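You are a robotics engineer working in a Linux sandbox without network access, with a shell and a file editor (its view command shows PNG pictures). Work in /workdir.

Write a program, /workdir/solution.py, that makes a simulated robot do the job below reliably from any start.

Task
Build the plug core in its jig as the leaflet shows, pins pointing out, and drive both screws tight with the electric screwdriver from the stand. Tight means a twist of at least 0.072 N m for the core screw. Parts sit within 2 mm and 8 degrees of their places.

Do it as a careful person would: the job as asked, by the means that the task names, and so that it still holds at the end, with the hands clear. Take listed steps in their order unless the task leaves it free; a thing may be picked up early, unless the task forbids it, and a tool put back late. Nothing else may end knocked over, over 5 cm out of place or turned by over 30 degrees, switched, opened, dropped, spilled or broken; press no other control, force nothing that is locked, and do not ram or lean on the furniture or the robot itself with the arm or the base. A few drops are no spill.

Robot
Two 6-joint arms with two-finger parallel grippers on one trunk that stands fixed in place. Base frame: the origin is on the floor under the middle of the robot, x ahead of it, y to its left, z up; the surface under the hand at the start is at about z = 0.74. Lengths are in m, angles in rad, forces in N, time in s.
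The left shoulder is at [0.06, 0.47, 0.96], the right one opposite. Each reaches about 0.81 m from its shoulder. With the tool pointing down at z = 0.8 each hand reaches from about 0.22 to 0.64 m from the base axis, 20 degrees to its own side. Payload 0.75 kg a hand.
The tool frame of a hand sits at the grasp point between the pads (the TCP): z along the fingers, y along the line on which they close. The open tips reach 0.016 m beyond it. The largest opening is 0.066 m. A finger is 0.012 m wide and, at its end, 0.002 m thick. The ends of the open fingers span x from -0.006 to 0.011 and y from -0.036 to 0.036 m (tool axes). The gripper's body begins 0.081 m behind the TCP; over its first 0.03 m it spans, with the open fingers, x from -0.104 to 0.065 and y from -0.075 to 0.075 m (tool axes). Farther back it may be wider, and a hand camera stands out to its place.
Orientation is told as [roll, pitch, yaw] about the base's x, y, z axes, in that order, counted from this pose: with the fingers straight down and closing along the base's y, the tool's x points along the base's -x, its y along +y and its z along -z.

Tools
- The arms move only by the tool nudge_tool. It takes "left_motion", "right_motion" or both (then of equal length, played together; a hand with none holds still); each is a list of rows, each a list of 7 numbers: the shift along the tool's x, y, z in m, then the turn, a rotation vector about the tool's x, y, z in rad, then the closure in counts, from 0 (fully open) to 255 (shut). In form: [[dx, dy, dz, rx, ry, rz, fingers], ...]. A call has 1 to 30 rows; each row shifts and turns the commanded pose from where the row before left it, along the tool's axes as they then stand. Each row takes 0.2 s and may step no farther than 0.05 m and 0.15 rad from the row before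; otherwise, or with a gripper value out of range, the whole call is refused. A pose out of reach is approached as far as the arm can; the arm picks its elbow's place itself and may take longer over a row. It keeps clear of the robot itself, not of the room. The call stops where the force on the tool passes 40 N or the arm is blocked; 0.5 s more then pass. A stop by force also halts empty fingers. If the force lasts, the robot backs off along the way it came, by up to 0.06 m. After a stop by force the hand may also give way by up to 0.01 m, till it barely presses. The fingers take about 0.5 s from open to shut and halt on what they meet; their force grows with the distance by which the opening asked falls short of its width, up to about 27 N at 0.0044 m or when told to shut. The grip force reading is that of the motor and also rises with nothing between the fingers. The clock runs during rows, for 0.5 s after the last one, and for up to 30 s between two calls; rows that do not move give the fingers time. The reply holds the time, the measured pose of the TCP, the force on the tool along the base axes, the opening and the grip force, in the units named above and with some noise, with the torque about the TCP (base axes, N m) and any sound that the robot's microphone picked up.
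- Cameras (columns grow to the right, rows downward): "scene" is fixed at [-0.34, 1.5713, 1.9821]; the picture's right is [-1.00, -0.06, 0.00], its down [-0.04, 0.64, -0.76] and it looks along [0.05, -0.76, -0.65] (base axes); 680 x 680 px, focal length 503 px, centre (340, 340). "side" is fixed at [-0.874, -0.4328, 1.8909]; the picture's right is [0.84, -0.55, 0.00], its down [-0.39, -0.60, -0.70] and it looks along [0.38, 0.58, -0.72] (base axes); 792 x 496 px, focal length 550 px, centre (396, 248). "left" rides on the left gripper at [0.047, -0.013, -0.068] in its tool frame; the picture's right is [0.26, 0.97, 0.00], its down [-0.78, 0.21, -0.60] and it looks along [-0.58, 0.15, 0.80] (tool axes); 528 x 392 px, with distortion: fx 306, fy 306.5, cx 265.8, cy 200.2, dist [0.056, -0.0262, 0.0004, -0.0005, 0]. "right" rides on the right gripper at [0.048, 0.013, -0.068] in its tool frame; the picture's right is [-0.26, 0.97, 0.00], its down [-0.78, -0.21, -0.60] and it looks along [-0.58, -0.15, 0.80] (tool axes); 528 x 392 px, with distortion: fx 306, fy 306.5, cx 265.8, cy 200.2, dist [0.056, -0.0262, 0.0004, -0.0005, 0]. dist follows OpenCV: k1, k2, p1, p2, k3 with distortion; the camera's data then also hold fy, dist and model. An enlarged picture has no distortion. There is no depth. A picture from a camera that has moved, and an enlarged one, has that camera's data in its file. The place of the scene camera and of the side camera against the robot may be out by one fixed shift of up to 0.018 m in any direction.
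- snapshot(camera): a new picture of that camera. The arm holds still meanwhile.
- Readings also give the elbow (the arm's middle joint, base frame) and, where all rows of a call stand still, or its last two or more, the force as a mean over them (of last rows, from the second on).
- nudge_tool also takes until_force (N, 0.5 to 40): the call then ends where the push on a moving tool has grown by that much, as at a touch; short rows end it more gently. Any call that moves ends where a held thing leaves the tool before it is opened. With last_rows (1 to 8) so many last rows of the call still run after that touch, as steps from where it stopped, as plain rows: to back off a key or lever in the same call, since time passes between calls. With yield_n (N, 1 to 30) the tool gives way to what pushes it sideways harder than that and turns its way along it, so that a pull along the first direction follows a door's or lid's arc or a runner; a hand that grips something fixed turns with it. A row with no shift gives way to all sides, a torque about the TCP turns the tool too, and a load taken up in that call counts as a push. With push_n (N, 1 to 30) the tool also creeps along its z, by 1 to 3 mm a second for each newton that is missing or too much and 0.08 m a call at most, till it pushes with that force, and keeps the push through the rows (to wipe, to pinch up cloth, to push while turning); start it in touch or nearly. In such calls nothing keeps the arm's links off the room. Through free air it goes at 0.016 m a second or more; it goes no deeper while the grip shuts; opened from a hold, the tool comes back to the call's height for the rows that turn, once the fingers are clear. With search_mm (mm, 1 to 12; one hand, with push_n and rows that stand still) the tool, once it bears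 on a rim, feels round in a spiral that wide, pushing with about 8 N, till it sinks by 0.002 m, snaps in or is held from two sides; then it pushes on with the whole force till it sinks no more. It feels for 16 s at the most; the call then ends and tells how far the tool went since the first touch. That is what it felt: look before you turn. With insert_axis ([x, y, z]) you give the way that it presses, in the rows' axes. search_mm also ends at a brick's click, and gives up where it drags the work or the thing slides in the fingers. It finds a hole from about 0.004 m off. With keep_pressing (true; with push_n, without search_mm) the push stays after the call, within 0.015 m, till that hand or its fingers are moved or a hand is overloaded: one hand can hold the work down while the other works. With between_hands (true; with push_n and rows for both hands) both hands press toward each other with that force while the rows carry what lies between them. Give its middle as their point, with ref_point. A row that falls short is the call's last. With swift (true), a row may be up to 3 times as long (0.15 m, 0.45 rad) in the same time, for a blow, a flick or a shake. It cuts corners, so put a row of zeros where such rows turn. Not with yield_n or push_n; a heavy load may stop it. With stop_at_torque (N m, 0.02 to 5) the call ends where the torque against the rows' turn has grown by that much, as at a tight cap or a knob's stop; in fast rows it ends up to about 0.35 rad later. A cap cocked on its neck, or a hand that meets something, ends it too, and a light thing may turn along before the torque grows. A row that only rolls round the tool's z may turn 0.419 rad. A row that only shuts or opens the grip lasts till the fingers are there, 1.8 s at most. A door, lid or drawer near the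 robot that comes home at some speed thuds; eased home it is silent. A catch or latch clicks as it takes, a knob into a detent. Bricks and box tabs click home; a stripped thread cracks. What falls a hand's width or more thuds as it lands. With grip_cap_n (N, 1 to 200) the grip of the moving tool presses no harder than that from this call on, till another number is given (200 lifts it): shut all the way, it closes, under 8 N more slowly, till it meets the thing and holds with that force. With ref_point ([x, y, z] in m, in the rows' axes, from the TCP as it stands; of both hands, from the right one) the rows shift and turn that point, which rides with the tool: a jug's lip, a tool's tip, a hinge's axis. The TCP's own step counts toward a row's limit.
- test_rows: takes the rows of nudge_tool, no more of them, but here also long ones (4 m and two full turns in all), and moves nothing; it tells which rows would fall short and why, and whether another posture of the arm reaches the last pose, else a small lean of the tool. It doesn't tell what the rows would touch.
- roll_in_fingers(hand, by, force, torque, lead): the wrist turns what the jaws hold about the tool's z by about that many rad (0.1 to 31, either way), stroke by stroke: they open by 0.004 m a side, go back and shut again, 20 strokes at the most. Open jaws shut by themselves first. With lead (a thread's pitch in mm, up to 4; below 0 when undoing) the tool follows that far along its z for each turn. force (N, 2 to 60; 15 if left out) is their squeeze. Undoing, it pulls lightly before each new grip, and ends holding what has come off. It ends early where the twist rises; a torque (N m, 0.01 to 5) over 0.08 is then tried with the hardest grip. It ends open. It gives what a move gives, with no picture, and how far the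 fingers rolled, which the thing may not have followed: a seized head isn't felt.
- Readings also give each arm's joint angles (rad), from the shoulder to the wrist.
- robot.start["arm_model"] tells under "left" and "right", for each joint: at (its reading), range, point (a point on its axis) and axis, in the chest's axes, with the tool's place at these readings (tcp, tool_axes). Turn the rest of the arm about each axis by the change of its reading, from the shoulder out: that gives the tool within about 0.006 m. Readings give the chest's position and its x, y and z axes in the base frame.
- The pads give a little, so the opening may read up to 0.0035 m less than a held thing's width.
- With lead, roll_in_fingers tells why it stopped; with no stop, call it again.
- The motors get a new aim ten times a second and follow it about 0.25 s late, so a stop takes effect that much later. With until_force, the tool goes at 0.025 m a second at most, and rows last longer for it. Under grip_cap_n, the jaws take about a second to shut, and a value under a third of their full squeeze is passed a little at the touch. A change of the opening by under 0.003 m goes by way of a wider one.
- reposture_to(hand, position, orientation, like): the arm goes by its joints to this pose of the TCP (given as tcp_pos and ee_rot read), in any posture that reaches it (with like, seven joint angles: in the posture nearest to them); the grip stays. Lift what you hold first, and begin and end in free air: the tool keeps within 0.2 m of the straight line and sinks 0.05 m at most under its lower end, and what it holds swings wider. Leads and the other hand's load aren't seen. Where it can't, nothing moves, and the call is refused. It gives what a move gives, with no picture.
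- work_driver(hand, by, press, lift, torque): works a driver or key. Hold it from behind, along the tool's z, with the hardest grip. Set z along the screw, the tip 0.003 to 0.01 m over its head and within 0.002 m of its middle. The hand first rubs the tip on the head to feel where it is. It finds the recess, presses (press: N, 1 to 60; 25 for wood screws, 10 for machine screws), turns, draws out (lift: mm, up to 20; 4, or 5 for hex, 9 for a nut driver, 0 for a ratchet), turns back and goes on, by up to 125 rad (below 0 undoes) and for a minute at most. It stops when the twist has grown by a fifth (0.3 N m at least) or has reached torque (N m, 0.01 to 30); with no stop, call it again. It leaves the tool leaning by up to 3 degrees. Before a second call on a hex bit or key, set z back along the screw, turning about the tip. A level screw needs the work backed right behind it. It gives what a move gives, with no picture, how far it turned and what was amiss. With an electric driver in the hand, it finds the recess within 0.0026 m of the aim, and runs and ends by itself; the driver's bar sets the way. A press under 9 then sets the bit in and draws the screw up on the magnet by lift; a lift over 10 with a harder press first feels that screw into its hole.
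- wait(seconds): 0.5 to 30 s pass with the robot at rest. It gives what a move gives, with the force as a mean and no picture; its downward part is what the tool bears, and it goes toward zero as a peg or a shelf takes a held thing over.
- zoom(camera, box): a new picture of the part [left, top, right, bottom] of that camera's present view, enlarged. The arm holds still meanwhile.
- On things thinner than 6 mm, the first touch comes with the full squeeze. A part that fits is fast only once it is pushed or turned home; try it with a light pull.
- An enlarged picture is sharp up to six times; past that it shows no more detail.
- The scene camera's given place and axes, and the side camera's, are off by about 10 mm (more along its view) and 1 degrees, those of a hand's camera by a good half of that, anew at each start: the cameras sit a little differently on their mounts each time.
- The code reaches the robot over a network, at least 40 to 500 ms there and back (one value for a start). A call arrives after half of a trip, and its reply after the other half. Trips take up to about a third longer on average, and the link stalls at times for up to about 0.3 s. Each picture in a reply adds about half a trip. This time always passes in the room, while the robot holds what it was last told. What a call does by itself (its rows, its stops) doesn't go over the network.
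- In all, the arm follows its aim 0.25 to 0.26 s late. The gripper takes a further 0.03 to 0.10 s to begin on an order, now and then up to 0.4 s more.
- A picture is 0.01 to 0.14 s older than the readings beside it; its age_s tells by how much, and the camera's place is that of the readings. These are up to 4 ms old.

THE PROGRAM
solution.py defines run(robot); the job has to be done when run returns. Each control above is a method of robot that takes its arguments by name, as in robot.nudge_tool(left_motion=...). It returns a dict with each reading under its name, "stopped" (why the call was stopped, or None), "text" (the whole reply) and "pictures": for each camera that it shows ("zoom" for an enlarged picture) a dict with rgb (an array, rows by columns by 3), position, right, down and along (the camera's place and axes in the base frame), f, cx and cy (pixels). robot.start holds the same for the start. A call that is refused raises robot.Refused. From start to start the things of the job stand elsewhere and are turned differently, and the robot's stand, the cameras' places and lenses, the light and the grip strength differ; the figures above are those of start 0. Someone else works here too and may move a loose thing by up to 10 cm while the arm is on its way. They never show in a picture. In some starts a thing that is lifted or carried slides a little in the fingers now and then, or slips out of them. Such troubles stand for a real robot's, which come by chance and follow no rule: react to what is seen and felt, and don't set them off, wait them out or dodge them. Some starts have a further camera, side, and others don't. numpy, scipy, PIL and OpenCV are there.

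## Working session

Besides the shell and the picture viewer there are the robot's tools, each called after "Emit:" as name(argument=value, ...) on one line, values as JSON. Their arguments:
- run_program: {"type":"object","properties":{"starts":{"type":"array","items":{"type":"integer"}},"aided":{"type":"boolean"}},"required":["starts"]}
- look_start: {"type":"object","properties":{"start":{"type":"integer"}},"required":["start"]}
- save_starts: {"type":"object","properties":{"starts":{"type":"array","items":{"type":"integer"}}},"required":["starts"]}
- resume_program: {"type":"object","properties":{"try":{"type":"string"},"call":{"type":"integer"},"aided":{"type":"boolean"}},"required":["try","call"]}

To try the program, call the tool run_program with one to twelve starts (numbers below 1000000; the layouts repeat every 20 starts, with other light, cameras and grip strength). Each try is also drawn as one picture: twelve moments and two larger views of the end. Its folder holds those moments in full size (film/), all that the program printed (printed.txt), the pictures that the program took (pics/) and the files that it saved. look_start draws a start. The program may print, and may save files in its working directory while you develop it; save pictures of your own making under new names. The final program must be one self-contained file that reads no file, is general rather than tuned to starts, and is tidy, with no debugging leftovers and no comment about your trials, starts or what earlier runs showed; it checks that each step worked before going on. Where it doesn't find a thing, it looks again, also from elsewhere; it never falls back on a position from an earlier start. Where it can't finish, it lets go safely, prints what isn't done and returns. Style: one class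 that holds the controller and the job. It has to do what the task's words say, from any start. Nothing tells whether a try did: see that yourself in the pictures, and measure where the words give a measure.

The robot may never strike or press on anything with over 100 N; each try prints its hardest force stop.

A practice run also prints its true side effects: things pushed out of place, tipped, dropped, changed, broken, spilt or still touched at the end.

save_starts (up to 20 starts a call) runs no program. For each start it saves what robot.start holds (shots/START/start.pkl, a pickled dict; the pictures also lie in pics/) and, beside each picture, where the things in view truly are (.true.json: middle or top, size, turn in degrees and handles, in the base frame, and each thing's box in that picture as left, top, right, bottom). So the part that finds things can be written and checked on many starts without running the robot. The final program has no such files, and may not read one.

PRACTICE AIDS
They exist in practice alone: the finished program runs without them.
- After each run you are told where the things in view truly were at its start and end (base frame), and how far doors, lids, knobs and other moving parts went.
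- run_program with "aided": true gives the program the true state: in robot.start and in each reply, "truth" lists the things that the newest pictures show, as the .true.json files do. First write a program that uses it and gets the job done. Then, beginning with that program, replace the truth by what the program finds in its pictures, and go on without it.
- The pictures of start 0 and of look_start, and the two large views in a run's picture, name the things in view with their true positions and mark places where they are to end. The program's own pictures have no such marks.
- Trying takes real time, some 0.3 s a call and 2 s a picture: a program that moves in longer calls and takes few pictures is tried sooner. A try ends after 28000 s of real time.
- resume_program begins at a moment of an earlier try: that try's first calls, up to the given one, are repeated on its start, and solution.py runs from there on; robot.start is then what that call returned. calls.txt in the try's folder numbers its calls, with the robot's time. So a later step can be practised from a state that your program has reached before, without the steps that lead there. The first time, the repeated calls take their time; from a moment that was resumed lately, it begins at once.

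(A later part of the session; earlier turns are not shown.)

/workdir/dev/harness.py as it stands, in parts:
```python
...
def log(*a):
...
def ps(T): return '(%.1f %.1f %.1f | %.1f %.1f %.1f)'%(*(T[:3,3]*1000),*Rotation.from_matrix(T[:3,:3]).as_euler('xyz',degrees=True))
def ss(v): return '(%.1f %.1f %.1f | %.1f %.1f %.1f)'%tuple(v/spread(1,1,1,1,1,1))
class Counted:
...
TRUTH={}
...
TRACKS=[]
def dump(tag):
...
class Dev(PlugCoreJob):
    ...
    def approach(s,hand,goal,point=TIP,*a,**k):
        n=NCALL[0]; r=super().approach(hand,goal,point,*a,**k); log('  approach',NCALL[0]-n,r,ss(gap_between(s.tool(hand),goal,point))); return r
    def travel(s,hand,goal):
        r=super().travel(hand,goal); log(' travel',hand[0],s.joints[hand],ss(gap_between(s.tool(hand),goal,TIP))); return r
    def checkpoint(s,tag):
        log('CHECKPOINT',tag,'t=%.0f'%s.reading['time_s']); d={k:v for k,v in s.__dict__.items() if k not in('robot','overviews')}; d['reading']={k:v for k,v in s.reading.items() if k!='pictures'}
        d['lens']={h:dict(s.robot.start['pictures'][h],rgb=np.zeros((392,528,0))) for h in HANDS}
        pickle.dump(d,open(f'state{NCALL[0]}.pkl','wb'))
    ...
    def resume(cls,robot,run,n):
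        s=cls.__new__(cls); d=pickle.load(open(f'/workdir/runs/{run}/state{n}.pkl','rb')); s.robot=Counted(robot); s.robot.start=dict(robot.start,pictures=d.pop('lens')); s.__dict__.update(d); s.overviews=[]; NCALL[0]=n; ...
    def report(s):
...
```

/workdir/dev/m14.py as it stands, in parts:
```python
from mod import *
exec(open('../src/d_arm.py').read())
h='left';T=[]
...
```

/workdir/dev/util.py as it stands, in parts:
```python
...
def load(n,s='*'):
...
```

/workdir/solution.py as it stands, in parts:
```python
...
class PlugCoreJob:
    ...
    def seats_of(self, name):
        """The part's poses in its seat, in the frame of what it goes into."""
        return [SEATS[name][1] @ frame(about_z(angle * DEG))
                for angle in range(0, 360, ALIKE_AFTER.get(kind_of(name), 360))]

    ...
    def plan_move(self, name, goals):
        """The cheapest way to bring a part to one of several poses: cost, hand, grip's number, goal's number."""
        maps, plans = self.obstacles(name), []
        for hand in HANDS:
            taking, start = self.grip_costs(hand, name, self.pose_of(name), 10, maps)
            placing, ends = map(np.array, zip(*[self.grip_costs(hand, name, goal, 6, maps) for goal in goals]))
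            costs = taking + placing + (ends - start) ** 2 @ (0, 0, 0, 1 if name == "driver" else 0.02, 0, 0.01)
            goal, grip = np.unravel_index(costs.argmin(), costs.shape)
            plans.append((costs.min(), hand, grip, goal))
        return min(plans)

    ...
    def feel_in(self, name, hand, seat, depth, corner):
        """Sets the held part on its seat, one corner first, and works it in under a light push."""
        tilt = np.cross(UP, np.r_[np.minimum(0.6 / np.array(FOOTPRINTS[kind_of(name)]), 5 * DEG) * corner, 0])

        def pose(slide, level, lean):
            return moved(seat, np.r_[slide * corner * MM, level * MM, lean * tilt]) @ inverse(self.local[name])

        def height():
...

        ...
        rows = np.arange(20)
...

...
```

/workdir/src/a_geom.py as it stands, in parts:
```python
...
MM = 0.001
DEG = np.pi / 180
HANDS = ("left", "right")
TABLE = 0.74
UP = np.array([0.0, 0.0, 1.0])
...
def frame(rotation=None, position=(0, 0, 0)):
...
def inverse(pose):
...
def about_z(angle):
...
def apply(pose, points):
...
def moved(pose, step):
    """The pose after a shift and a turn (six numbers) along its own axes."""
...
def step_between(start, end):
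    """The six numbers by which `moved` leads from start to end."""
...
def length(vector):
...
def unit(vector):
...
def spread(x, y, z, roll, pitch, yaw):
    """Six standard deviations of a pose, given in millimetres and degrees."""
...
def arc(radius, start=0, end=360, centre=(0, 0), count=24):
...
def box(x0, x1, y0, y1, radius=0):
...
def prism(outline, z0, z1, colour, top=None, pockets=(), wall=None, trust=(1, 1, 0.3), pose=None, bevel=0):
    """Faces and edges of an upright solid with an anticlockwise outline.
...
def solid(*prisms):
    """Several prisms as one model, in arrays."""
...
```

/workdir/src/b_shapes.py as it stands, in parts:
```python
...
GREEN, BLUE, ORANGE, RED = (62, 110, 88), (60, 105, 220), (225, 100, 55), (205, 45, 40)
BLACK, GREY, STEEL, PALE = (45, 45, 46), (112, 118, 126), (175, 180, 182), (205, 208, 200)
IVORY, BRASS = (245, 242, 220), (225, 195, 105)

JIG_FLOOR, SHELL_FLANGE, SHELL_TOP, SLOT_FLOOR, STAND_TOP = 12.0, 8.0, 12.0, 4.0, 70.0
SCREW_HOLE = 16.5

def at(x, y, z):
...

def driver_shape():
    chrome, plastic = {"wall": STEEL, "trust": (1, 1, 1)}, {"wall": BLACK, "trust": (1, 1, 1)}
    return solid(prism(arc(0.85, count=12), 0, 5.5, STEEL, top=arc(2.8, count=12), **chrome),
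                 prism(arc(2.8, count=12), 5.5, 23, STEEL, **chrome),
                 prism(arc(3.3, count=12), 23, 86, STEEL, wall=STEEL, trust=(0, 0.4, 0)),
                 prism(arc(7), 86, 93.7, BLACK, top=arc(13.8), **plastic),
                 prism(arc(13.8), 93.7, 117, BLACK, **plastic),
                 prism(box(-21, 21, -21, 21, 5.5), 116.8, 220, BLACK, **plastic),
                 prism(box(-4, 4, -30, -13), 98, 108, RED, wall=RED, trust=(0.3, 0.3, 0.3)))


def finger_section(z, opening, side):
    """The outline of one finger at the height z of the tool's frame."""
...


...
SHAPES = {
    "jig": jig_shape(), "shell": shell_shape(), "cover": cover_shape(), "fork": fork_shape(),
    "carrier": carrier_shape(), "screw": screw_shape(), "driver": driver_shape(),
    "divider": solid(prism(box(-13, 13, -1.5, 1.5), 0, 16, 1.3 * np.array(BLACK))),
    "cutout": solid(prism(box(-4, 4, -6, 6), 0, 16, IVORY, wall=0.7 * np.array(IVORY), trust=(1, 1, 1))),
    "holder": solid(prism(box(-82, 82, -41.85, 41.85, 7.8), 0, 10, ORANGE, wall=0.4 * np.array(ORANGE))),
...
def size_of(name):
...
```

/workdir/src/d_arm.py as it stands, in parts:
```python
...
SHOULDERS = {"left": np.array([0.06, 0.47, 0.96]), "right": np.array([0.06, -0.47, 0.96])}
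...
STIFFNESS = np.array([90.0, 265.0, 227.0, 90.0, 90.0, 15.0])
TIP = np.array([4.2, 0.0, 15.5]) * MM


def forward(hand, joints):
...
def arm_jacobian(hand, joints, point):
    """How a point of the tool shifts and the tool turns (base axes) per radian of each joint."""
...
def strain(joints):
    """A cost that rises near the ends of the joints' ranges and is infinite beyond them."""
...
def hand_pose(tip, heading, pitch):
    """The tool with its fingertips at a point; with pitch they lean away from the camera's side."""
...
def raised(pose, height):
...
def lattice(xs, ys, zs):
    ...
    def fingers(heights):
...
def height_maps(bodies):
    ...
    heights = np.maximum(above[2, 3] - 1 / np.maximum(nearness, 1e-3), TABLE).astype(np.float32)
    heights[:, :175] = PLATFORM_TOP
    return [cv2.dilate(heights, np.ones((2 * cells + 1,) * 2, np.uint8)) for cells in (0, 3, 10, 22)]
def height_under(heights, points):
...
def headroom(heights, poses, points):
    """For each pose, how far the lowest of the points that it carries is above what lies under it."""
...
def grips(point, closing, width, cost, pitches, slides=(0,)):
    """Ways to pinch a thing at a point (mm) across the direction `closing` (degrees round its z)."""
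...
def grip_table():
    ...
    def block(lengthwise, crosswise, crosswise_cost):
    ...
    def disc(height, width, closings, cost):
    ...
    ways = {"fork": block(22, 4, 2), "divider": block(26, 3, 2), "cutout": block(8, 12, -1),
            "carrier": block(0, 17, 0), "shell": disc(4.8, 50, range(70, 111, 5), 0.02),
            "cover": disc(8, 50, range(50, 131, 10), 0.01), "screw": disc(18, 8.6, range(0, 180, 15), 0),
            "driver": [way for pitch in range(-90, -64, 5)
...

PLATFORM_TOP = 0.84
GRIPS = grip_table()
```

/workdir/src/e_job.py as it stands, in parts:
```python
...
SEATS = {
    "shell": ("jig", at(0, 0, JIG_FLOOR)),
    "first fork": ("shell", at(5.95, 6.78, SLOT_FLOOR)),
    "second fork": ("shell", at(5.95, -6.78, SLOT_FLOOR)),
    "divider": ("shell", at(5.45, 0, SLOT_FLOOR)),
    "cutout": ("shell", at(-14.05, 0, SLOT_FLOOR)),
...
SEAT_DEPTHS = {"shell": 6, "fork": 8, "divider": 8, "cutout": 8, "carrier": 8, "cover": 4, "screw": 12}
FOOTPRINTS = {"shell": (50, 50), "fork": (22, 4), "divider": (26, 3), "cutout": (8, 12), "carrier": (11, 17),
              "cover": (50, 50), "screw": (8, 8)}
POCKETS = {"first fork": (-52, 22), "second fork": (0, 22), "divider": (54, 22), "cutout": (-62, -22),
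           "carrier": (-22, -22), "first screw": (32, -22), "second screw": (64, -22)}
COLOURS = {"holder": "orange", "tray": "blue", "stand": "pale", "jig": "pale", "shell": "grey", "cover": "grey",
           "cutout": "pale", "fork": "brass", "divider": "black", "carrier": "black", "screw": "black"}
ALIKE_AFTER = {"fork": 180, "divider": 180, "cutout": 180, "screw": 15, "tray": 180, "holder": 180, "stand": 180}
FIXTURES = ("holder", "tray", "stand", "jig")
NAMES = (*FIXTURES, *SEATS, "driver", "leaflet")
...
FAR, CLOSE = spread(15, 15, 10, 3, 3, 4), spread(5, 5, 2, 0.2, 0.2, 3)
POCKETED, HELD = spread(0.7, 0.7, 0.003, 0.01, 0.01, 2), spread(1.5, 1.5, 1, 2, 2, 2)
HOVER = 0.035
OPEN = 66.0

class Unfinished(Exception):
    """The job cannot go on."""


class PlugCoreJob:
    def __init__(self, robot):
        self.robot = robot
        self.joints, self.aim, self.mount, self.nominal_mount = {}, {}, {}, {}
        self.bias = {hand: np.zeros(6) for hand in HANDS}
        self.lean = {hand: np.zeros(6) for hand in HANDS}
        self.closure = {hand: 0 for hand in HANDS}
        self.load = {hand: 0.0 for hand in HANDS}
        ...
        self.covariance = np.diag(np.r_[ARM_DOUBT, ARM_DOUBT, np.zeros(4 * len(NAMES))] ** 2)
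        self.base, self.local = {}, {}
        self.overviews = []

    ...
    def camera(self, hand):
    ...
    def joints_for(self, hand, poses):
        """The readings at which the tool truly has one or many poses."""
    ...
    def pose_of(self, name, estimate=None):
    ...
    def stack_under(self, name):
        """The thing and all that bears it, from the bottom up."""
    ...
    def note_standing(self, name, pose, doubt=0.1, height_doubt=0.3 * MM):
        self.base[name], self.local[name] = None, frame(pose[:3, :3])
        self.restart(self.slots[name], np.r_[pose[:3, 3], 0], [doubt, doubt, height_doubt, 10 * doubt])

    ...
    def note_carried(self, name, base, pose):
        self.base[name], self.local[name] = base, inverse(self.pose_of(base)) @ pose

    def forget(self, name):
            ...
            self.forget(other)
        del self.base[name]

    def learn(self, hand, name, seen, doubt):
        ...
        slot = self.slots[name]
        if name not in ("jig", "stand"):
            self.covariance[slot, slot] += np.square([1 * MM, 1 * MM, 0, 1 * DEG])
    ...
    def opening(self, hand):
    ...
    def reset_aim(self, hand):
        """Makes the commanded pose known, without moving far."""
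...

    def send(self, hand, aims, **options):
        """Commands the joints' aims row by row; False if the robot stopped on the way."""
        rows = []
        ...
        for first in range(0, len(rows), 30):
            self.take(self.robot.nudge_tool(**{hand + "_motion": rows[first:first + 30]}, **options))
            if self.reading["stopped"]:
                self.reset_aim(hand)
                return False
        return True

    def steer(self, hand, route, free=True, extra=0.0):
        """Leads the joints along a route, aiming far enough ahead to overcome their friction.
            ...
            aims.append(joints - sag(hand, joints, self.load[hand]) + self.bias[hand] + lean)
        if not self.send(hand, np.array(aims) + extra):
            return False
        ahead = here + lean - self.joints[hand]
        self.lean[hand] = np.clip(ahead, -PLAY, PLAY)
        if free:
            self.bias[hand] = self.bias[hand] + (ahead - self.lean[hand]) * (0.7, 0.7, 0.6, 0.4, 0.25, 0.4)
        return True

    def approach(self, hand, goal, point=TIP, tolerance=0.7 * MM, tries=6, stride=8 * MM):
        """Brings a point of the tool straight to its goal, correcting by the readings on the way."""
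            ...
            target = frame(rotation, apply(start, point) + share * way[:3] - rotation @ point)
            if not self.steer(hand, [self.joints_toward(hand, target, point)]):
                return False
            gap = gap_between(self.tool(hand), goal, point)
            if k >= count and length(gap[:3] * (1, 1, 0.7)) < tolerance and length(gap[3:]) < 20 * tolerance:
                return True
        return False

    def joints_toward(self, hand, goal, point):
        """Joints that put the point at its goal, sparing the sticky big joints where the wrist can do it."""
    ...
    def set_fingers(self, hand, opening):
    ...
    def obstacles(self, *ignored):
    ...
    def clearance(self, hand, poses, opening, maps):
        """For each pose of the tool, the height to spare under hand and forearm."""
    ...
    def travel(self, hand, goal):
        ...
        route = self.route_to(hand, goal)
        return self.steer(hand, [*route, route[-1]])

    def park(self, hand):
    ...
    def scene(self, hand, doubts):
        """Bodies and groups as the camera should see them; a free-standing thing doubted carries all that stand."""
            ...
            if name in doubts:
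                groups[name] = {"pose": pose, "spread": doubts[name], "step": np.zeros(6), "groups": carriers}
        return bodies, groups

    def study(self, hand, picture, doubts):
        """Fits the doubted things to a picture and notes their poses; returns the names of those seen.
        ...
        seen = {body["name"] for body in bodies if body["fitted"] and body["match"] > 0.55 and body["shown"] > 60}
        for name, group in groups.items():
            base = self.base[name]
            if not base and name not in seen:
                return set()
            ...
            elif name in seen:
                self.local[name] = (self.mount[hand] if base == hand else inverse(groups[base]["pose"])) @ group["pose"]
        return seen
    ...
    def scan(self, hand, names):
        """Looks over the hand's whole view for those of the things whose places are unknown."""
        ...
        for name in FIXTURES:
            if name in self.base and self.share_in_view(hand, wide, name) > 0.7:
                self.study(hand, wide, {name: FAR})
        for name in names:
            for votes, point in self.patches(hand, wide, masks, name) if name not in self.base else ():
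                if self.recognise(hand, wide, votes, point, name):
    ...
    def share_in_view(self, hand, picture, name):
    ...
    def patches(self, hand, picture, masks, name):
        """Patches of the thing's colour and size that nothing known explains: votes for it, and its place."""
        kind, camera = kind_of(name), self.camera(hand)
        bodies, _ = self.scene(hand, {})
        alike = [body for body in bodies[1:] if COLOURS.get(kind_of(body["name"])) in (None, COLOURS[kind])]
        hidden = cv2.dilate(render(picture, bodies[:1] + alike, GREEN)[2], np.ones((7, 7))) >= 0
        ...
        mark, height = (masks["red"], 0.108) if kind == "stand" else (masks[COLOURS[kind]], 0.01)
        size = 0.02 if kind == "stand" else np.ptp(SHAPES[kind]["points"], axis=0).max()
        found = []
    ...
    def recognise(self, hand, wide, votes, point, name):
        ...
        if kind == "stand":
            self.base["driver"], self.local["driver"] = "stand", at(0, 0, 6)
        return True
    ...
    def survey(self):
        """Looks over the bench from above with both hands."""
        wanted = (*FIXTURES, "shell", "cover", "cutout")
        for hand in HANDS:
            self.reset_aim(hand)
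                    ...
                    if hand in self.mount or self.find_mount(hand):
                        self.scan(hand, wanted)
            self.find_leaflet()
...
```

View /workdir/v/m.png

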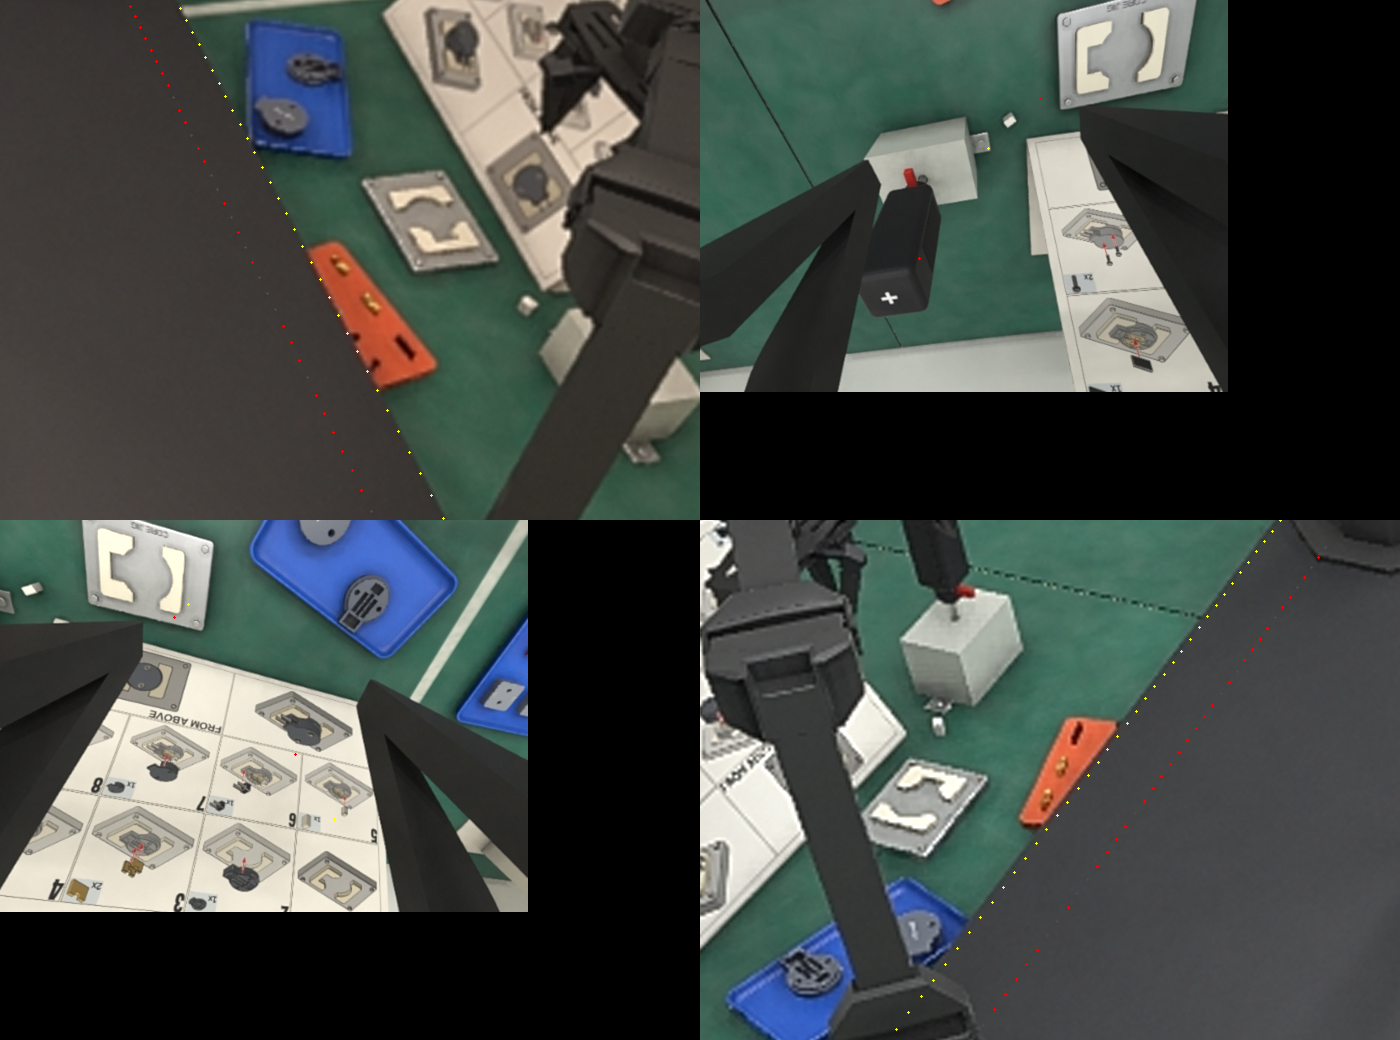

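```bash
cd /workdir && python - <<'E'
import re
def sub(f,a,b,n=1):
    s=open(f).read(); assert s.count(a)>=1,(f,a); open(f,'w').write(s.replace(a,b) if n==0 else s.replace(a,b,n))
f='src/b_shapes.py'
s=open(f).read(); i=s.index('def driver_shape'); k=s.index('def finger_section')
open(f,'w').write(s[:i]+'''def driver_shape():
    chrome, plastic = {"wall": CHROME, "trust": (1, 1, 1)}, {"wall": BLACK, "trust": (1, 1, 1)}
    return solid(prism(arc(0.85, count=12), 0, 5.5, CHROME, top=arc(2.9, count=12), **chrome),
                 prism(arc(2.9, count=12), 5.5, 23, CHROME, **chrome),
                 prism(arc(3.35, count=12), 23, 86, CHROME, wall=CHROME, trust=(0, 0.5, 0)),
                 prism(arc(7), 86, 94, BLACK, top=arc(13.8), **plastic),
                 prism(arc(13.8), 94, 117, BLACK, **plastic),
                 prism(box(-21, 21, -21, 21, 6), 116, 220, BLACK, bevel=2.8, **plastic),
                 prism(box(-4, 4, -30, -13), 99, 107, RED, wall=RED, trust=(0.3, 0.3, 0.3)))


'''+s[k:])
sub(f,'IVORY, BRASS = (245, 242, 220), (225, 195, 105)','IVORY, BRASS, CHROME = (245, 242, 220), (225, 195, 105), (130, 134, 136)')
sub(f,'SCREW_HOLE = 16.5','SCREW_HOLE, SCREW_LENGTH, SCREW_TRAVEL = 16.5, 21.0, 4.6')
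f='src/d_arm.py'
sub(f,'PLATFORM_TOP = 0.84\n','')
sub(f,'TIP = np.array([4.2, 0.0, 15.5]) * MM\n','TIP = np.array([4.2, 0.0, 15.5]) * MM\nPLATFORM_TOP, PLATFORM_EDGE = 0.834, 180\n')
sub(f,'heights[:, :175]','heights[:, :PLATFORM_EDGE]')
sub(f,'''"shell": disc(4.8, 50, range(70, 111, 5), 0.02),
            "cover": disc(8, 50, range(50, 131, 10), 0.01),''','''
            "shell": disc(4.8, 50, (*range(40, 141, 10), 85, 95), 0.02) + grips((29, 0, 4.8), 90, 24, 2, upright),
            "cover": disc(8, 50, range(40, 141, 10), 0.01),''')
sub(f,'block(0, 17, 0), \n','block(0, 17, 0),\n')
f='src/e_job.py'
sub(f,'''class Unfinished(Exception):
    """The job cannot go on."""


class PlugCoreJob:
''','''class PlugCoreJob:
    """The controller of both arms and the job that they do.

    A step that goes wrong but can be tried again raises InterruptedError; RuntimeError ends the job.
    """

''')
sub(f,'''        self.base, self.local = {}, {}
''','''        # What bears each thing (None if it stands free), its pose on that, and the socket's pose if it is in one.
        self.base, self.local, self.socket = {}, {}, {}
        self.done = []
''')
sub(f,'''        self.base[name], self.local[name] = None, frame(pose[:3, :3])
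''','''        self.base[name], self.local[name], self.socket[name] = None, frame(pose[:3, :3]), None
''')
sub(f,'''        self.base[name], self.local[name] = base, inverse(self.pose_of(base)) @ pose
''','''        self.base[name], self.local[name], self.socket[name] = base, inverse(self.pose_of(base)) @ pose, None

    def note_seated(self, name, base, socket):
        self.base[name], self.local[name], self.socket[name] = base, socket, socket
''')
sub(f,'''            self.base["driver"], self.local["driver"] = "stand", at(0, 0, 6)''','''            self.note_seated("driver", "stand", DRIVER_SOCKET)''')
sub(f,'''COLOURS = {''','''DRIVER_SOCKET = at(0, 0, 6)
DRIVER_WEIGHT, DRIVING_PRESS = 2.5, 15.0
COLOURS = {''')
sub(f,'''"""Commands the joints' aims row by row; False if the robot stopped on the way."""''','''"""Commands the joints' aims row by row."""''')
sub(f,'def send(self, hand, aims, **options):','def send(self, hand, aims):')
sub(f,'''first + 30]}, **options))
            if self.reading["stopped"]:
                self.reset_aim(hand)
                return False
        return True
''','''first + 30]}))
            reason = self.reading["stopped"]
            if reason:
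                self.load[hand] = max(self.load[hand], 0)
                self.reset_aim(hand)
                raise InterruptedError(reason)
''')
sub(f,'''        if not self.send(hand, np.array(aims) + extra):
            return False
''','''        self.send(hand, np.array(aims) + extra)
''')
sub(f,'''0.25, 0.4)
        return True
''','''0.25, 0.4)
''')
sub(f,'''            if not self.steer(hand, [self.joints_toward(hand, target, point)]):
                return False
''','''            self.steer(hand, [self.joints_toward(hand, target, point)])
''')
sub(f,'''20 * tolerance:
                return True
        return False
''','''20 * tolerance:
                break
''')
sub(f,'        return self.steer(hand, [*route, route[-1]])','        self.steer(hand, [*route, route[-1]])')
sub(f,'''                groups[name] = {"pose": pose, "spread": doubts[name], "step": np.zeros(6), "groups": carriers}
''','''                pivot = apply(bodies[0]["pose"], TIP) if hand in stack else pose[:3, 3]
                step = np.zeros(6) if self.socket[name] is None else step_between(self.socket[name], self.local[name])
                groups[name] = {"pose": frame(pose[:3, :3], pivot), "spread": doubts[name], "step": step,
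                                "groups": carriers}
''')
sub(f,'''        for name, group in groups.items():
            base = self.base[name]
''','''        poses = {hand: inverse(self.mount[hand]), **{body["name"]: body["pose"] for body in bodies}}
        for name, group in groups.items():
            base = self.base[name]
''')
sub(f,'''(self.mount[hand] if base == hand else inverse(groups[base]["pose"])) @ group["pose"]''','''inverse(poses[base]) @ poses[name]''')
sub(f,'''            if name in self.base and self.share_in_view(hand, wide, name) > 0.7:
                self.study(hand, wide, {name: FAR})
''','''            if name in self.base and self.share_in_view(hand, wide, name) > 0.7:
                if not self.study(hand, wide, {name: FAR}) and name not in BOLTED:
                    self.forget(name)
''')
sub(f,'''if name not in ("jig", "stand"):''','if name not in BOLTED:')
sub(f,'''FIXTURES = ("holder", "tray", "stand", "jig")''','''BOLTED = ("stand", "jig")
FIXTURES = ("holder", "tray", *BOLTED)''')
sub(f,'for name in names:\n            for votes','for name in (*FIXTURES, *names):\n            for votes')
sub(f,'''        wanted = (*FIXTURES, "shell", "cover", "cutout")\n''','')
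sub(f,'self.scan(hand, wanted)','self.scan(hand, ("shell", "cover", "cutout"))')
sub(f,'''size = 0.02 if kind == "stand" else np.ptp(SHAPES[kind]["points"], axis=0).max()''','size = 0.02 if kind == "stand" else size_of(name)')
sub(f,'''        kind, camera = kind_of(name), self.camera(hand)
        size = np.ptp(SHAPES[kind]["points"], axis=0).max()
''','''        kind, camera, size = kind_of(name), self.camera(hand), size_of(name)
''')
sub(f,'''                break
''','''                break
''')
sub(f,'HOVER = 0.035','LOOSE = spread(3, 3, 3, 7, 7, 7)\nHOVER = 0.035')
E
cat > src/f_handle.py <<'E'

    def middle_of(self, name):
        return apply(self.pose_of(name), SHAPES[kind_of(name)]["points"].mean(0))

    def doubts_about(self, hand, name):
        """How far the thing may be off, with all that it stands in or bears, and what the hand holds."""
        bottoms = (self.stack_under(name)[0], hand)
        stacks = sorted((self.stack_under(other) for other in self.base), key=len)
        return {stack[-1]: HELD if hand in stack else POCKETED if stack[1:] else CLOSE
                for stack in stacks if stack[0] in bottoms}

    def look_at(self, hand, name, radius=0.035):
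        return self.study(hand, self.picture(hand, self.middle_of(name), radius), self.doubts_about(hand, name))

    def views_of(self, point, distance):
        """Hands and poses from which a camera sees the point, the easiest first, each from another side."""
        maps, views = self.obstacles(), []
        for hand in self.mount:
            bearing = np.arctan2(*(point - SHOULDERS[hand])[1::-1])
            spot = apply(self.mount[hand], unit(np.array([0, -0.2, 1])) * distance)
            angles = lattice(np.arange(-150, 151, 30), (-45, -30, -15, 0), [0])[:, :2]
            poses = np.array([hand_pose(point, bearing + side * DEG, pitch * DEG) @ frame(None, TIP - spot)
                              for side, pitch in angles])
            sight = np.linspace(self.mount[hand][:3, 3], spot, 20)
            costs = strain(self.joints_for(hand, poses)) + np.sum(((angles - (0, -15)) / (120, 40)) ** 2, 1)
            costs += 3 * (headroom(maps[1], poses, sight) < -0.025)
            costs[self.clearance(hand, poses, OPEN, maps[1:]) < 0.012] = np.inf
            views += [(cost, hand, pose) for cost, pose in zip(costs, poses) if np.isfinite(cost)]
        chosen = []
        for _, hand, pose in sorted(views, key=lambda view: view[0]):
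            if all(length((pose @ self.mount[hand] - other @ self.mount[by])[:3, 3]) > 0.45 * distance
                   for by, other in chosen):
                chosen.append((hand, pose))
        return chosen

    def find(self, name, near=(0.35, 0, TABLE)):
        """Looks for a thing all over the bench, beginning near a point."""
        spots = lattice((0.26, 0.41, 0.56), np.arange(-0.375, 0.4, 0.15), [TABLE])
        for point, count in [(np.r_[near[:2], TABLE], 3)] + [(spot, 1) for spot in spots[length(spots - near).argsort()]]:
            if name in self.base:
                return
            for hand, pose in (self.views_of(point, 0.24) or self.views_of(point, 0.36))[:count]:
                self.travel(hand, pose)
                self.scan(hand, [name])
                if name in self.base:
                    return
        raise RuntimeError(f"the {name} is nowhere to be seen")

    def look_into_holder(self):
        """Notes which way round the holder stands and which of the small parts are in its pockets."""
        self.find("holder")
        for hand, pose in self.views_of(self.middle_of("holder"), 0.19)[:3]:
            wanted = [name for name in POCKETS if name not in self.base]
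            if not wanted:
                break
            self.travel(hand, pose)
            picture = self.picture(hand, self.middle_of("holder"), 0.08)
            self.study(hand, picture, {"holder": FAR})
            known, guesses = self.local["holder"], []
            for angle in (0,) if "holder" in self.base.values() else (0, np.pi):
                self.local["holder"] = known @ frame(about_z(angle))
                for name in wanted:
                    self.note_seated(name, "holder", at(*POCKETS[name], SLOT_FLOOR))
                guesses.append((self.study(hand, picture, self.doubts_about(hand, "holder")), self.local["holder"]))
            seen, self.local["holder"] = max(guesses, key=lambda guess: len(guess[0]))
            for name in wanted:
                self.local[name] = self.socket[name]
                if name not in seen:
                    self.forget(name)

    # ------------------------------------------------------------ planning

    def seats_of(self, name):
        """The part's poses in its seat, in the frame of what it goes into."""
        return [SEATS[name][1] @ frame(about_z(angle * DEG))
                for angle in range(0, 360, ALIKE_AFTER.get(kind_of(name), 360))]

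    def grip_costs(self, hand, name, pose, maps):
        """Cost and joints for each grip on the part at that pose; tight room for the fingers costs extra."""
        table = GRIPS[kind_of(name)]
        tools = pose @ table["pose"]
        joints = self.joints_for(hand, tools)
        costs = table["cost"] / 2 + strain(joints) + strain(self.joints_for(hand, frame(None, HOVER * UP) @ tools))
        for width in np.unique(table["width"][np.isfinite(costs)]):
            for gap, penalty in ((1, np.inf), (5, np.inf), (10, 1.5)):
                rows = (table["width"] == width) & np.isfinite(costs)
                if rows.any():
                    costs[rows] += np.where(self.clearance(hand, tools[rows], width + gap, maps) > 0, 0, penalty)
        return costs, joints

    def plan_move(self, name, goals):
        """The cheapest way to bring a part to one of several poses: cost, hand, grip's number, goal's number."""
        maps, plans = self.obstacles(name), []
        for hand in self.mount:
            taking, start = self.grip_costs(hand, name, self.pose_of(name), maps)
            placing, ends = map(np.array, zip(*[self.grip_costs(hand, name, goal, maps) for goal in goals]))
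            costs = taking + placing + (ends - start) ** 2 @ (0, 0, 0, 1 if name == "driver" else 0.02, 0, 0.01)
            goal, grip = np.unravel_index(costs.argmin(), costs.shape)
            plans.append((costs.min(), hand, grip, goal))
        return min(plans)

    def free_spots(self, name):
        """Points on the table with the most room round them, near where both arms reach."""
        room = cv2.distanceTransform(np.uint8(self.obstacles(name)[0] < TABLE + MM), cv2.DIST_L2, 3) * MM
        spots = lattice(np.arange(0.24, 0.5, 0.01), np.arange(-0.3, 0.3, 0.01), [TABLE])
        scores = np.minimum(height_under(room, spots), size_of(name) / 2 + 0.03) - 0.1 * length(spots[:, :2] - (0.3, 0))
        chosen = []
        for _ in range(4):
            chosen.append(spots[scores.argmax()])
            scores[length(spots - chosen[-1]) < 0.05] = -np.inf
        return chosen

    def plan_stopover(self, name, goals):
        """Hand, grip and a pose on the table from which the part can be taken anew, on its way to a goal."""
        maps, hands = self.obstacles(name), list(self.mount)

        def costs(pose):
            return np.concatenate([self.grip_costs(hand, name, pose, maps)[0] for hand in hands])

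        taking, placing = costs(self.pose_of(name)), np.min([costs(goal) for goal in goals], 0)
        stops = [frame(about_z(yaw * DEG), spot) @ resting_poses(kind_of(name))[0] for spot in self.free_spots(name)
                 for yaw in range(0, 360, 30)]
        there = np.array([costs(stop) for stop in stops])
        totals = taking + there + np.min(there + placing, 1)[:, None]
        if not np.isfinite(totals.min()):
            raise RuntimeError(f"no hand can bring the {name} to its place")
        stop, hand, grip = np.unravel_index(totals.argmin(), (len(stops), len(hands), len(taking) // len(hands)))
        return hands[hand], grip, stops[stop]

    # ------------------------------------------------------------ handling the parts

    def open_round(self, hand, name, pose, width):
        """Opens the fingers round a part as far as there is room at that pose of the tool."""
        maps = self.obstacles(name)
        gaps = [gap for gap in (7, 10) if self.clearance(hand, pose[None], width + gap, maps)[0] > 0]
        self.set_fingers(hand, width + max(gaps, default=5))

    def pinch(self, hand, name, width):
        self.set_fingers(hand, 0)
        if not -min(4, width / 2) < self.opening(hand) - width < 1.5:
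            self.set_fingers(hand, max(self.opening(hand), width) + 6)
            raise InterruptedError(f"the fingers missed the {name}")
        self.note_carried(name, hand, self.pose_of(name))

    def rise(self, hand, gently, height):
        tool = self.tool(hand)
        self.approach(hand, raised(tool, gently), tolerance=2 * MM, stride=4 * MM, tries=1)
        self.approach(hand, raised(tool, height), tolerance=4 * MM, stride=HOVER, tries=1)

    def confirm(self, hand, name, radius):
        """Looks at a thing that is to be taken, and forgets its place if it is not there."""
        for width in (radius, 2 * radius):
            seen = self.look_at(hand, name, width)
            if name in seen:
                return
        self.forget(next(other for other in self.stack_under(name) if other not in (*seen, *BOLTED, *self.done)))
        raise InterruptedError(f"the {name} is not where it was")

    def pick(self, name, hand, number):
        grip, width = (GRIPS[kind_of(name)][key][number] for key in ("pose", "width"))
        self.set_fingers(hand, width + 24)
        self.travel(hand, raised(self.pose_of(name) @ grip, HOVER))
        self.confirm(hand, name, 0.06)
        self.open_round(hand, name, self.pose_of(name) @ grip, width)
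        self.approach(hand, raised(self.pose_of(name) @ grip, 12 * MM), tolerance=1.5 * MM, stride=12 * MM, tries=4)
        self.confirm(hand, name, 0.035)
        self.approach(hand, self.pose_of(name) @ grip, stride=5 * MM)
        self.pinch(hand, name, width)
        self.rise(hand, 9 * MM, HOVER)

    def stir(self, hand, poses, radii, point=TIP):
        """Leads the tool through poses while the wrist circles a point of it by the given radii."""
        angles = 1.15 * np.arange(len(poses))
        sideways = np.linalg.pinv(arm_jacobian(hand, self.joints[hand], point)[[0, 1, 5], 3:], 0.05)[:, :2]
        circles = np.c_[np.cos(angles), np.sin(angles)] * np.array(radii)[:, None] @ sideways.T
        self.steer(hand, self.joints_for(hand, np.array(poses)), False, np.pad(circles, ((0, 0), (3, 0))))

    def let_go(self, name, hand):
        """Opens the fingers without letting the arm spring down or aside."""
        tool = self.tool(hand)
        self.steer(hand, [self.joints_for(hand, raised(tool, -0.5 * MM))], False)
        self.open_round(hand, name, tool, self.opening(hand))

    def set_down(self, name, hand, pose):
        def goal(height):
            return raised(pose, height) @ inverse(self.local[name])

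        self.travel(hand, goal(HOVER))
        self.scan(hand, ())
        self.look_at(hand, name)
        self.approach(hand, goal(4 * MM), tolerance=1.5 * MM, stride=16 * MM, tries=3)
        self.stir(hand, [goal(height * MM) for height in range(3, -6, -1)], np.zeros(9))
        self.let_go(name, hand)
        self.note_standing(name, pose, 5 * MM)
        self.rise(hand, 7 * MM, HOVER)

    def feel_in(self, name, hand, seat, depth, corner):
        """Sets the held part on its seat, one corner first, and works it in under a light push."""
        tilt = np.cross(UP, np.r_[np.minimum(0.6 / np.array(FOOTPRINTS[kind_of(name)]), 5 * DEG) * corner, 0])

        def pose(slide, level, lean):
            return moved(seat, np.r_[slide * corner * MM, level * MM, lean * tilt]) @ inverse(self.local[name])

        def height():
            return (self.pose_of(name)[2, 3] - seat[2, 3]) / MM

        self.approach(hand, pose(-0.7, depth + 2.5, 1), self.local[name][:3, 3], tolerance=1 * MM, tries=4)
        rows = np.arange(20)
        course = [np.interp(rows, (0, 4, 12, 18), marks) for marks in
                  ((-0.7, -0.7, 1.5, 0), (depth + 1, depth - 3.5, depth - 5, depth - 6), (1, 1, 0.8, 0))]
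        self.stir(hand, [pose(*row) for row in zip(*course)], np.interp(rows, (3, 6, 16, 19), (0, MM, MM, 0)))
        for press in (2.5, 4, 6):
            before = height()
            self.stir(hand, [pose(0, min(before - 4, max(-press, before - 7)), 0)] * 7, [0.9 * MM] * 6 + [0])
            if not 1.2 < height() < depth - 1.5:
                break
        return height() < depth - 2

    def see_both(self, name, hand, base, radius):
        """Measures the held part and its seat in one picture; the part may have slid in the fingers."""
        for width in (radius, 0.07):
            picture = self.picture(hand, self.middle_of(base), width)
            for held in (HELD, LOOSE):
                if {base, name} <= self.study(hand, picture, {**self.doubts_about(hand, base), name: held}):
                    return
        raise InterruptedError(f"the {name} cannot be made out over the {base}")

    def insert(self, name, hand, seat):
        base, depth = SEATS[name][0], SEAT_DEPTHS[kind_of(name)]

        def goal(height):
            return raised(self.pose_of(base) @ seat, height) @ inverse(self.local[name])

        self.travel(hand, goal(HOVER))
        self.see_both(name, hand, base, 0.06)
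        for corner in np.array([(1, 1), (-1, -1), (1, -1), (-1, 1)]):
            self.approach(hand, goal((depth + 12) * MM), self.local[name][:3, 3], 1.5 * MM, 3, HOVER)
            self.see_both(name, hand, base, 0.05 if base == "jig" else 0.035)
            if self.feel_in(name, hand, self.pose_of(base) @ seat, depth, corner):
                break
        else:
            raise InterruptedError(f"the {name} does not go in")
        self.let_go(name, hand)
        self.note_seated(name, base, seat)
        self.rise(hand, 7 * MM, 25 * MM)
        self.set_fingers(hand, OPEN)

    def sits_right(self, hand, name):
        seen = self.look_at(hand, name, 0.045)
        off = step_between(self.socket[name], self.local[name])
        return name in seen and length(off[:3]) < 1.6 * MM and (abs(off[5]) < 7 * DEG or kind_of(name) == "screw")

    def check_seat(self, name, hand):
        """Makes sure that a part sits home, if need be from other sides."""
        if self.sits_right(hand, name):
            return
        for hand, pose in self.views_of(self.middle_of(name), 0.14)[:2]:
            self.travel(hand, pose)
            if self.sits_right(hand, name):
                return
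        picture = self.picture(hand, self.middle_of(name), 0.045)
        if name in self.study(hand, picture, {**self.doubts_about(hand, name), name: LOOSE}):
            self.note_carried(name, self.base[name], self.pose_of(name))
        else:
            self.forget(name)
        raise InterruptedError(f"the {name} does not sit right")

    def fit(self, name):
        """Brings a part from wherever it is into its seat."""
        if name in POCKETS and name not in self.base and name not in self.last_seen:
            self.look_into_holder()
        self.find(name, self.last_seen.get(name, self.middle_of("stand")))
        seats = self.seats_of(name)
        for _ in range(3):
            goals = [self.pose_of(SEATS[name][0]) @ seat for seat in seats]
            cost, hand, grip, goal = self.plan_move(name, goals)
            if np.isfinite(cost):
                self.pick(name, hand, grip)
                self.insert(name, hand, seats[goal])
                return self.check_seat(name, hand)
            hand, grip, stop = self.plan_stopover(name, goals)
            self.pick(name, hand, grip)
            self.set_down(name, hand, stop)
        raise InterruptedError(f"the {name} stays out of reach")

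E
cat > src/g_drive.py <<'E'
    # ------------------------------------------------------------ the screwdriver

    def head_of(self, name):
        return apply(self.pose_of(name), SCREW_LENGTH * MM * UP)

    def take_driver(self):
        """Draws the driver out of its stand, held from the side so that the camera looks down its shaft."""
        goals = [frame(about_z(angle * DEG), self.head_of("first screw")) for angle in range(0, 360, 10)]
        cost, hand, number, goal = self.plan_move("driver", goals)
        if not np.isfinite(cost):
            raise RuntimeError("no hand can bring the driver to the screws")
        grip, width = (GRIPS["driver"][key][number] for key in ("pose", "width"))
        self.driver_attitude = goals[goal][:3, :3]
        self.set_fingers(hand, OPEN)
        self.travel(hand, self.pose_of("driver") @ grip @ at(0, 0, -50))
        for tolerance in (2 * MM, 1 * MM):
            if "driver" not in self.look_at(hand, "stand", 0.11):
                raise InterruptedError("the driver cannot be made out in its stand")
            self.approach(hand, self.pose_of("driver") @ grip, tolerance=tolerance, tries=4, stride=15 * MM)
        self.pinch(hand, "driver", width)
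        self.load[hand] = DRIVER_WEIGHT
        self.approach(hand, raised(self.tool(hand), 0.08), self.local["driver"][:3, 3], 3 * MM, 2)

    def bit_at(self, point, attitude):
        return frame(attitude, point) @ inverse(self.local["driver"])

    def see_bit(self, hand, target):
        """Measures how the driver sits in the fingers and where the target is under its bit."""
        picture = self.picture(hand, apply(self.pose_of("driver"), 0.06 * UP), 0.05)
        for held in (HELD, LOOSE):
            if {"driver", target} <= self.study(hand, picture, {**self.doubts_about(hand, target), "driver": held}):
                return
        raise InterruptedError(f"the driver cannot be made out over the {target}")

    def drive(self, name):
        """Sets the bit into the screw's head and presses, which starts the motor, till the screw is down."""
        if self.base["driver"] not in HANDS:
            self.take_driver()
        hand = self.base["driver"]

        def goal(height):
            return self.bit_at(self.head_of(name) + height * MM * UP, self.driver_attitude)

        def bit():
            return self.local["driver"][:3, 3]

        def height():
            return (self.pose_of("driver")[2, 3] - self.head_of(name)[2]) / MM

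        def press(force, level, rows):
            self.load[hand] = DRIVER_WEIGHT - force
            self.steer(hand, [self.joints_for(hand, goal(level))] * rows, False)

        self.travel(hand, goal(20))
        for level in (5, 2):
            self.see_bit(hand, "cover")
            self.approach(hand, goal(level), bit(), level * 0.35 * MM)
        self.load[hand] = 0
        self.stir(hand, [goal(-3)] * 8, [MM] * 7 + [0], bit())
        self.probe("in")
        start = height()
        press(DRIVING_PRESS / 3, start - 3, 1)
        press(DRIVING_PRESS, start - SCREW_TRAVEL - 2, 20)
        self.probe("driven")
        sunk = start - height()
        press(0, height() - 1, 2)
        self.probe("eased")
        for _ in range(4):
            self.approach(hand, raised(self.tool(hand), 3 * MM), bit(), tries=1)
            self.probe("up")
        self.rise(hand, 0, 15 * MM)
        if sunk > 2.5:
            self.note_seated(name, "cover", SEATS[name][1] @ at(0, 0, -SCREW_TRAVEL))

    def return_driver(self):
        hand = self.base["driver"]

        def goal(height):
            return raised(self.pose_of("stand"), height * MM) @ inverse(self.local["driver"])

        self.travel(hand, goal(STAND_TOP + 20))
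        for level in (8, 4):
            self.see_bit(hand, "stand")
            self.approach(hand, goal(STAND_TOP + level), self.local["driver"][:3, 3], level * 0.25 * MM, 4)
        self.stir(hand, [goal(STAND_TOP - depth) for depth in range(0, 15, 2)], np.zeros(8))
        if self.pose_of("driver")[2, 3] > TABLE + (STAND_TOP - 7) * MM:
            raise InterruptedError("the bit missed the hole of the stand")
        self.approach(hand, goal(10), self.local["driver"][:3, 3], 3 * MM, 1)
        self.stir(hand, [goal(height) for height in range(8, 1, -2)], np.zeros(4))
        self.load[hand] = 0
        self.steer(hand, [self.joints[hand]], False)
        self.set_fingers(hand, OPEN)
        self.note_seated("driver", "stand", DRIVER_SOCKET)
        self.approach(hand, self.tool(hand) @ at(0, 0, -55), tolerance=5 * MM, tries=1, stride=15 * MM)
        if "driver" not in self.look_at(hand, "stand", 0.11):
            raise RuntimeError("the driver does not stand in its stand")

    # ------------------------------------------------------------ the job as a whole

    def get_clear(self):
        """After a mishap: lifts the hands off the work, and lays down or gives up what they hold."""
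        for hand in set(HANDS) - self.parked:
            held = next((name for name, base in self.base.items() if base == hand), None)
            if held and self.opening(hand) < 1:
                self.forget(held)
                held = None
            self.load[hand] = DRIVER_WEIGHT * (held == "driver")
            if apply(self.tool(hand), TIP)[2] < TABLE + 0.06 or held:
                self.rise(hand, 7 * MM, HOVER)
            if held and held != "driver":
                self.lay_aside(held, hand)
            if held != "driver":
                self.set_fingers(hand, OPEN)

    def lay_aside(self, name, hand):
        """Sets the held part on a free spot of the table in whichever attitude the hand manages best."""
        maps = self.obstacles()
        poses = np.array([frame(about_z(yaw * DEG), spot) @ rest for spot in self.free_spots(name)
                          for rest in resting_poses(kind_of(name)) for yaw in range(0, 360, 15)])
        tools = poses @ inverse(self.local[name])
        costs = np.minimum(strain(self.joints_for(hand, tools)), 99) - 2 * poses[:, 2, 2]
        costs -= 3000 * np.minimum(self.clearance(hand, tools, self.opening(hand) + 10, maps), 0)
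        self.set_down(name, hand, poses[costs.argmin()])

    def persist(self, step, *arguments):
        """Does a step, and after a mishap gets clear and does it again."""
        for attempt in range(8):
            try:
                if attempt:
                    self.get_clear()
                return step(*arguments)
            except InterruptedError as mishap:
                print("Trying again:", mishap)
        raise RuntimeError("too many mishaps in one step")

    def work(self):
        self.persist(self.survey)
        for name in FIXTURES:
            self.persist(self.find, name)
        self.persist(self.look_into_holder)
        for name in SEATS:
            self.persist(self.fit, name)
            self.done.append(name)
        for name in SCREWS:
            self.persist(self.drive, name)
        self.persist(self.return_driver)
        for hand in set(HANDS) - self.parked:
            self.park(hand)
E
python - <<'E'
def sub(f,a,b):
    s=open(f).read(); assert s.count(a)>=1,(f,a); open(f,'w').write(s.replace(a,b,1))
f='src/e_job.py'
sub(f,'''        del self.base[name]
''','''        if self.base[name] != "holder":
            self.last_seen[name] = self.middle_of(name)
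        del self.base[name]
''')
sub(f,'        self.done = []\n','        self.done, self.last_seen = [], {}\n        self.driver_attitude = None\n')
sub(f,'DRIVER_SOCKET =','SCREWS = ("first screw", "second screw")\nDRIVER_SOCKET =')
f='dev/harness.py'
sub(f,"    def checkpoint(s,tag):","""    def stir(s,hand,poses,radii,point=TIP):
        super().stir(hand,poses,radii,point)
        for n,b in s.base.items():
            if b==hand and n in SEATS and SEATS[n][0] in s.base: log('    stir',ss(min((step_between(s.pose_of(SEATS[n][0])@q,s.pose_of(n)) for q in s.seats_of(n)),key=lambda v:abs(v[5]))),s.reading[hand+'_contact_force'])
    def plan_move(s,name,goals):
        t=time.process_time(); r=super().plan_move(name,goals); G=GRIPS[kind_of(name)]; log('PLAN',name,'%.1f'%r[0],r[1],ps(G['pose'][r[2]]),G['width'][r[2]],r[3],'%.1fs'%(time.process_time()-t)); return r
    def plan_stopover(s,name,goals):
        t=time.process_time(); r=super().plan_stopover(name,goals); G=GRIPS[kind_of(name)]; log('PLAN STOPOVER',name,r[0],ps(G['pose'][r[1]]),G['width'][r[1]],ps(r[2]),'%.1fs'%(time.process_time()-t)); return r
    def pinch(s,hand,name,width):
        try: super().pinch(hand,name,width)
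        finally: log('  pinch',name,width,'%.1f'%s.opening(hand))
    def sits_right(s,hand,name):
        r=super().sits_right(hand,name); log(' SITS',name,r,ss(step_between(s.socket[name],s.local[name]))); return r
    def probe(s,tag):
        hand=s.base['driver']; p=s.picture(hand,apply(s.pose_of('driver'),(0,0,.003)),.012)
        B,G=s.scene(hand,{'driver':HELD}); TRACKS.clear(); TRACKS.append((p,B,G,(B,G))); dump(tag)
        log('S',tag,min(((s.pose_of('driver')[:3,3]-s.head_of(n))*1000 for n in SCREWS),key=length),s.reading[hand+'_contact_force'],[(q.get('pivot') or q['centre'],q.get('tilt'),q.get('yaw',q.get('now'))) for q in TRUTH.get('all',[]) if q['name'].endswith(('screw','shaft'))])
    def persist(s,step,*a):
        def wrapped_step(*a):
            try: return step(*a)
            except InterruptedError as e: log('MISHAP',e); s.checkpoint('mishap'); raise
        log('STEP',step.__name__,*a); r=super().persist(wrapped_step,*a); s.checkpoint(step.__name__); return r
    def checkpoint(s,tag):""")
sub(f,"s.overviews=[]; NCALL[0]=n;","s.overviews=[]; NCALL[0]=n; s.done=[k for k in SEATS if s.base.get(k)==SEATS[k][0]];")
sub(f,"log('  approach',NCALL[0]-n,r,","log('  approach',NCALL[0]-n,")
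E
cat > dev/t8.py <<'E'
def run(robot):
    j=Dev.resume(robot,'015_start3',422); j.load={h:0. for h in HANDS}; j.socket=dict.fromkeys(j.base); j.last_seen={}
    for n in SEATS: j.note_seated(n,*SEATS[n])
    j.note_seated('driver','stand',DRIVER_SOCKET)
    for n in SCREWS: j.persist(j.drive,n)
    j.persist(j.return_driver); j.park('right')
E
cat > dev/full.py <<'E'
def run(robot):
    j=Dev(Counted(robot))
    try: j.work(); log('FINISHED')
    except Exception: log('FAILED',traceback.format_exc()); print(traceback.format_exc()[-300:]); j.checkpoint('failed')
    j.report()
E
./mk t8
```

```text
(no output)
```

Emit:
resume_program(try="015_start3", call=422, aided=true)

```text
start 3: the program ran to its end; ended at 713 s after 106 calls; force stops 0; side effects: none; picture: runs/025_start3/film.png
truly, at the start (base frame, m): core shell middle [0.394, 0.273, 0.75], turned -95.0 degrees; core cover middle [0.379, 0.154, 0.752], turned -170.0 degrees; thermal cutout middle [0.465, 0.01, 0.748], turned 13.0 degrees; prong carrier middle [0.304, -0.173, 0.752], turned -83.0 degrees; electric cross screwdriver middle [0.439, -0.18, 0.899], turned -90.0 degrees; shell tray middle [0.39, 0.227, 0.747], turned -95.0 degrees; core leaflet middle [0.635, -0.005, 0.873], turned -89.0 degrees; core parts holder middle [0.328, -0.183, 0.745], turned -83.0 degrees
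truly, at the end (base frame, m): core shell middle [0.37, 0.035, 0.758], turned -90.0 degrees; core cover middle [0.37, 0.036, 0.768], turned -89.0 degrees; prong carrier middle [0.37, 0.004, 0.764], turned -91.0 degrees; core screw middle [0.354, 0.04, 0.769], turned 102.0 degrees; rocker switch middle [0.275, 0.565, 0.765], turned -90.0 degrees; cord inlet middle [0.275, 0.508, 0.755], turned -90.0 degrees; safety shutter middle [0.34, 0.507, 0.75], turned -90.0 degrees; safety shutter middle [0.34, 0.565, 0.75], turned -90.0 degrees; surge module middle [0.275, 0.623, 0.754], turned -90.0 degrees; strip parts tray middle [0.345, 0.565, 0.747], turned -90.0 degrees; safety shutter middle [0.34, 0.623, 0.75], turned -90.0 degrees; socket face middle [0.409, 0.507, 0.75], turned -90.0 degrees; socket face middle [0.409, 0.565, 0.75], turned -90.0 degrees; socket face middle [0.409, 0.623, 0.75], turned -90.0 degrees; electric cross screwdriver middle [0.441, -0.18, 0.899], turned -77.0 degrees; housing tray middle [0.44, -0.75, 0.747], turned -90.0 degrees
truly, parts that move: way bar (green end pushed in: it drives in; red: o slides from -5 (shut) to 5 (open) mm: 5 at the start, 5 to 5 on the way, 5 at the end; electric cross screwdriver shaft turns from 0 (shut) to 360 (open) degrees: 0 at the start, -5915.3 to 0 on the way, -5915.3 at the end
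```

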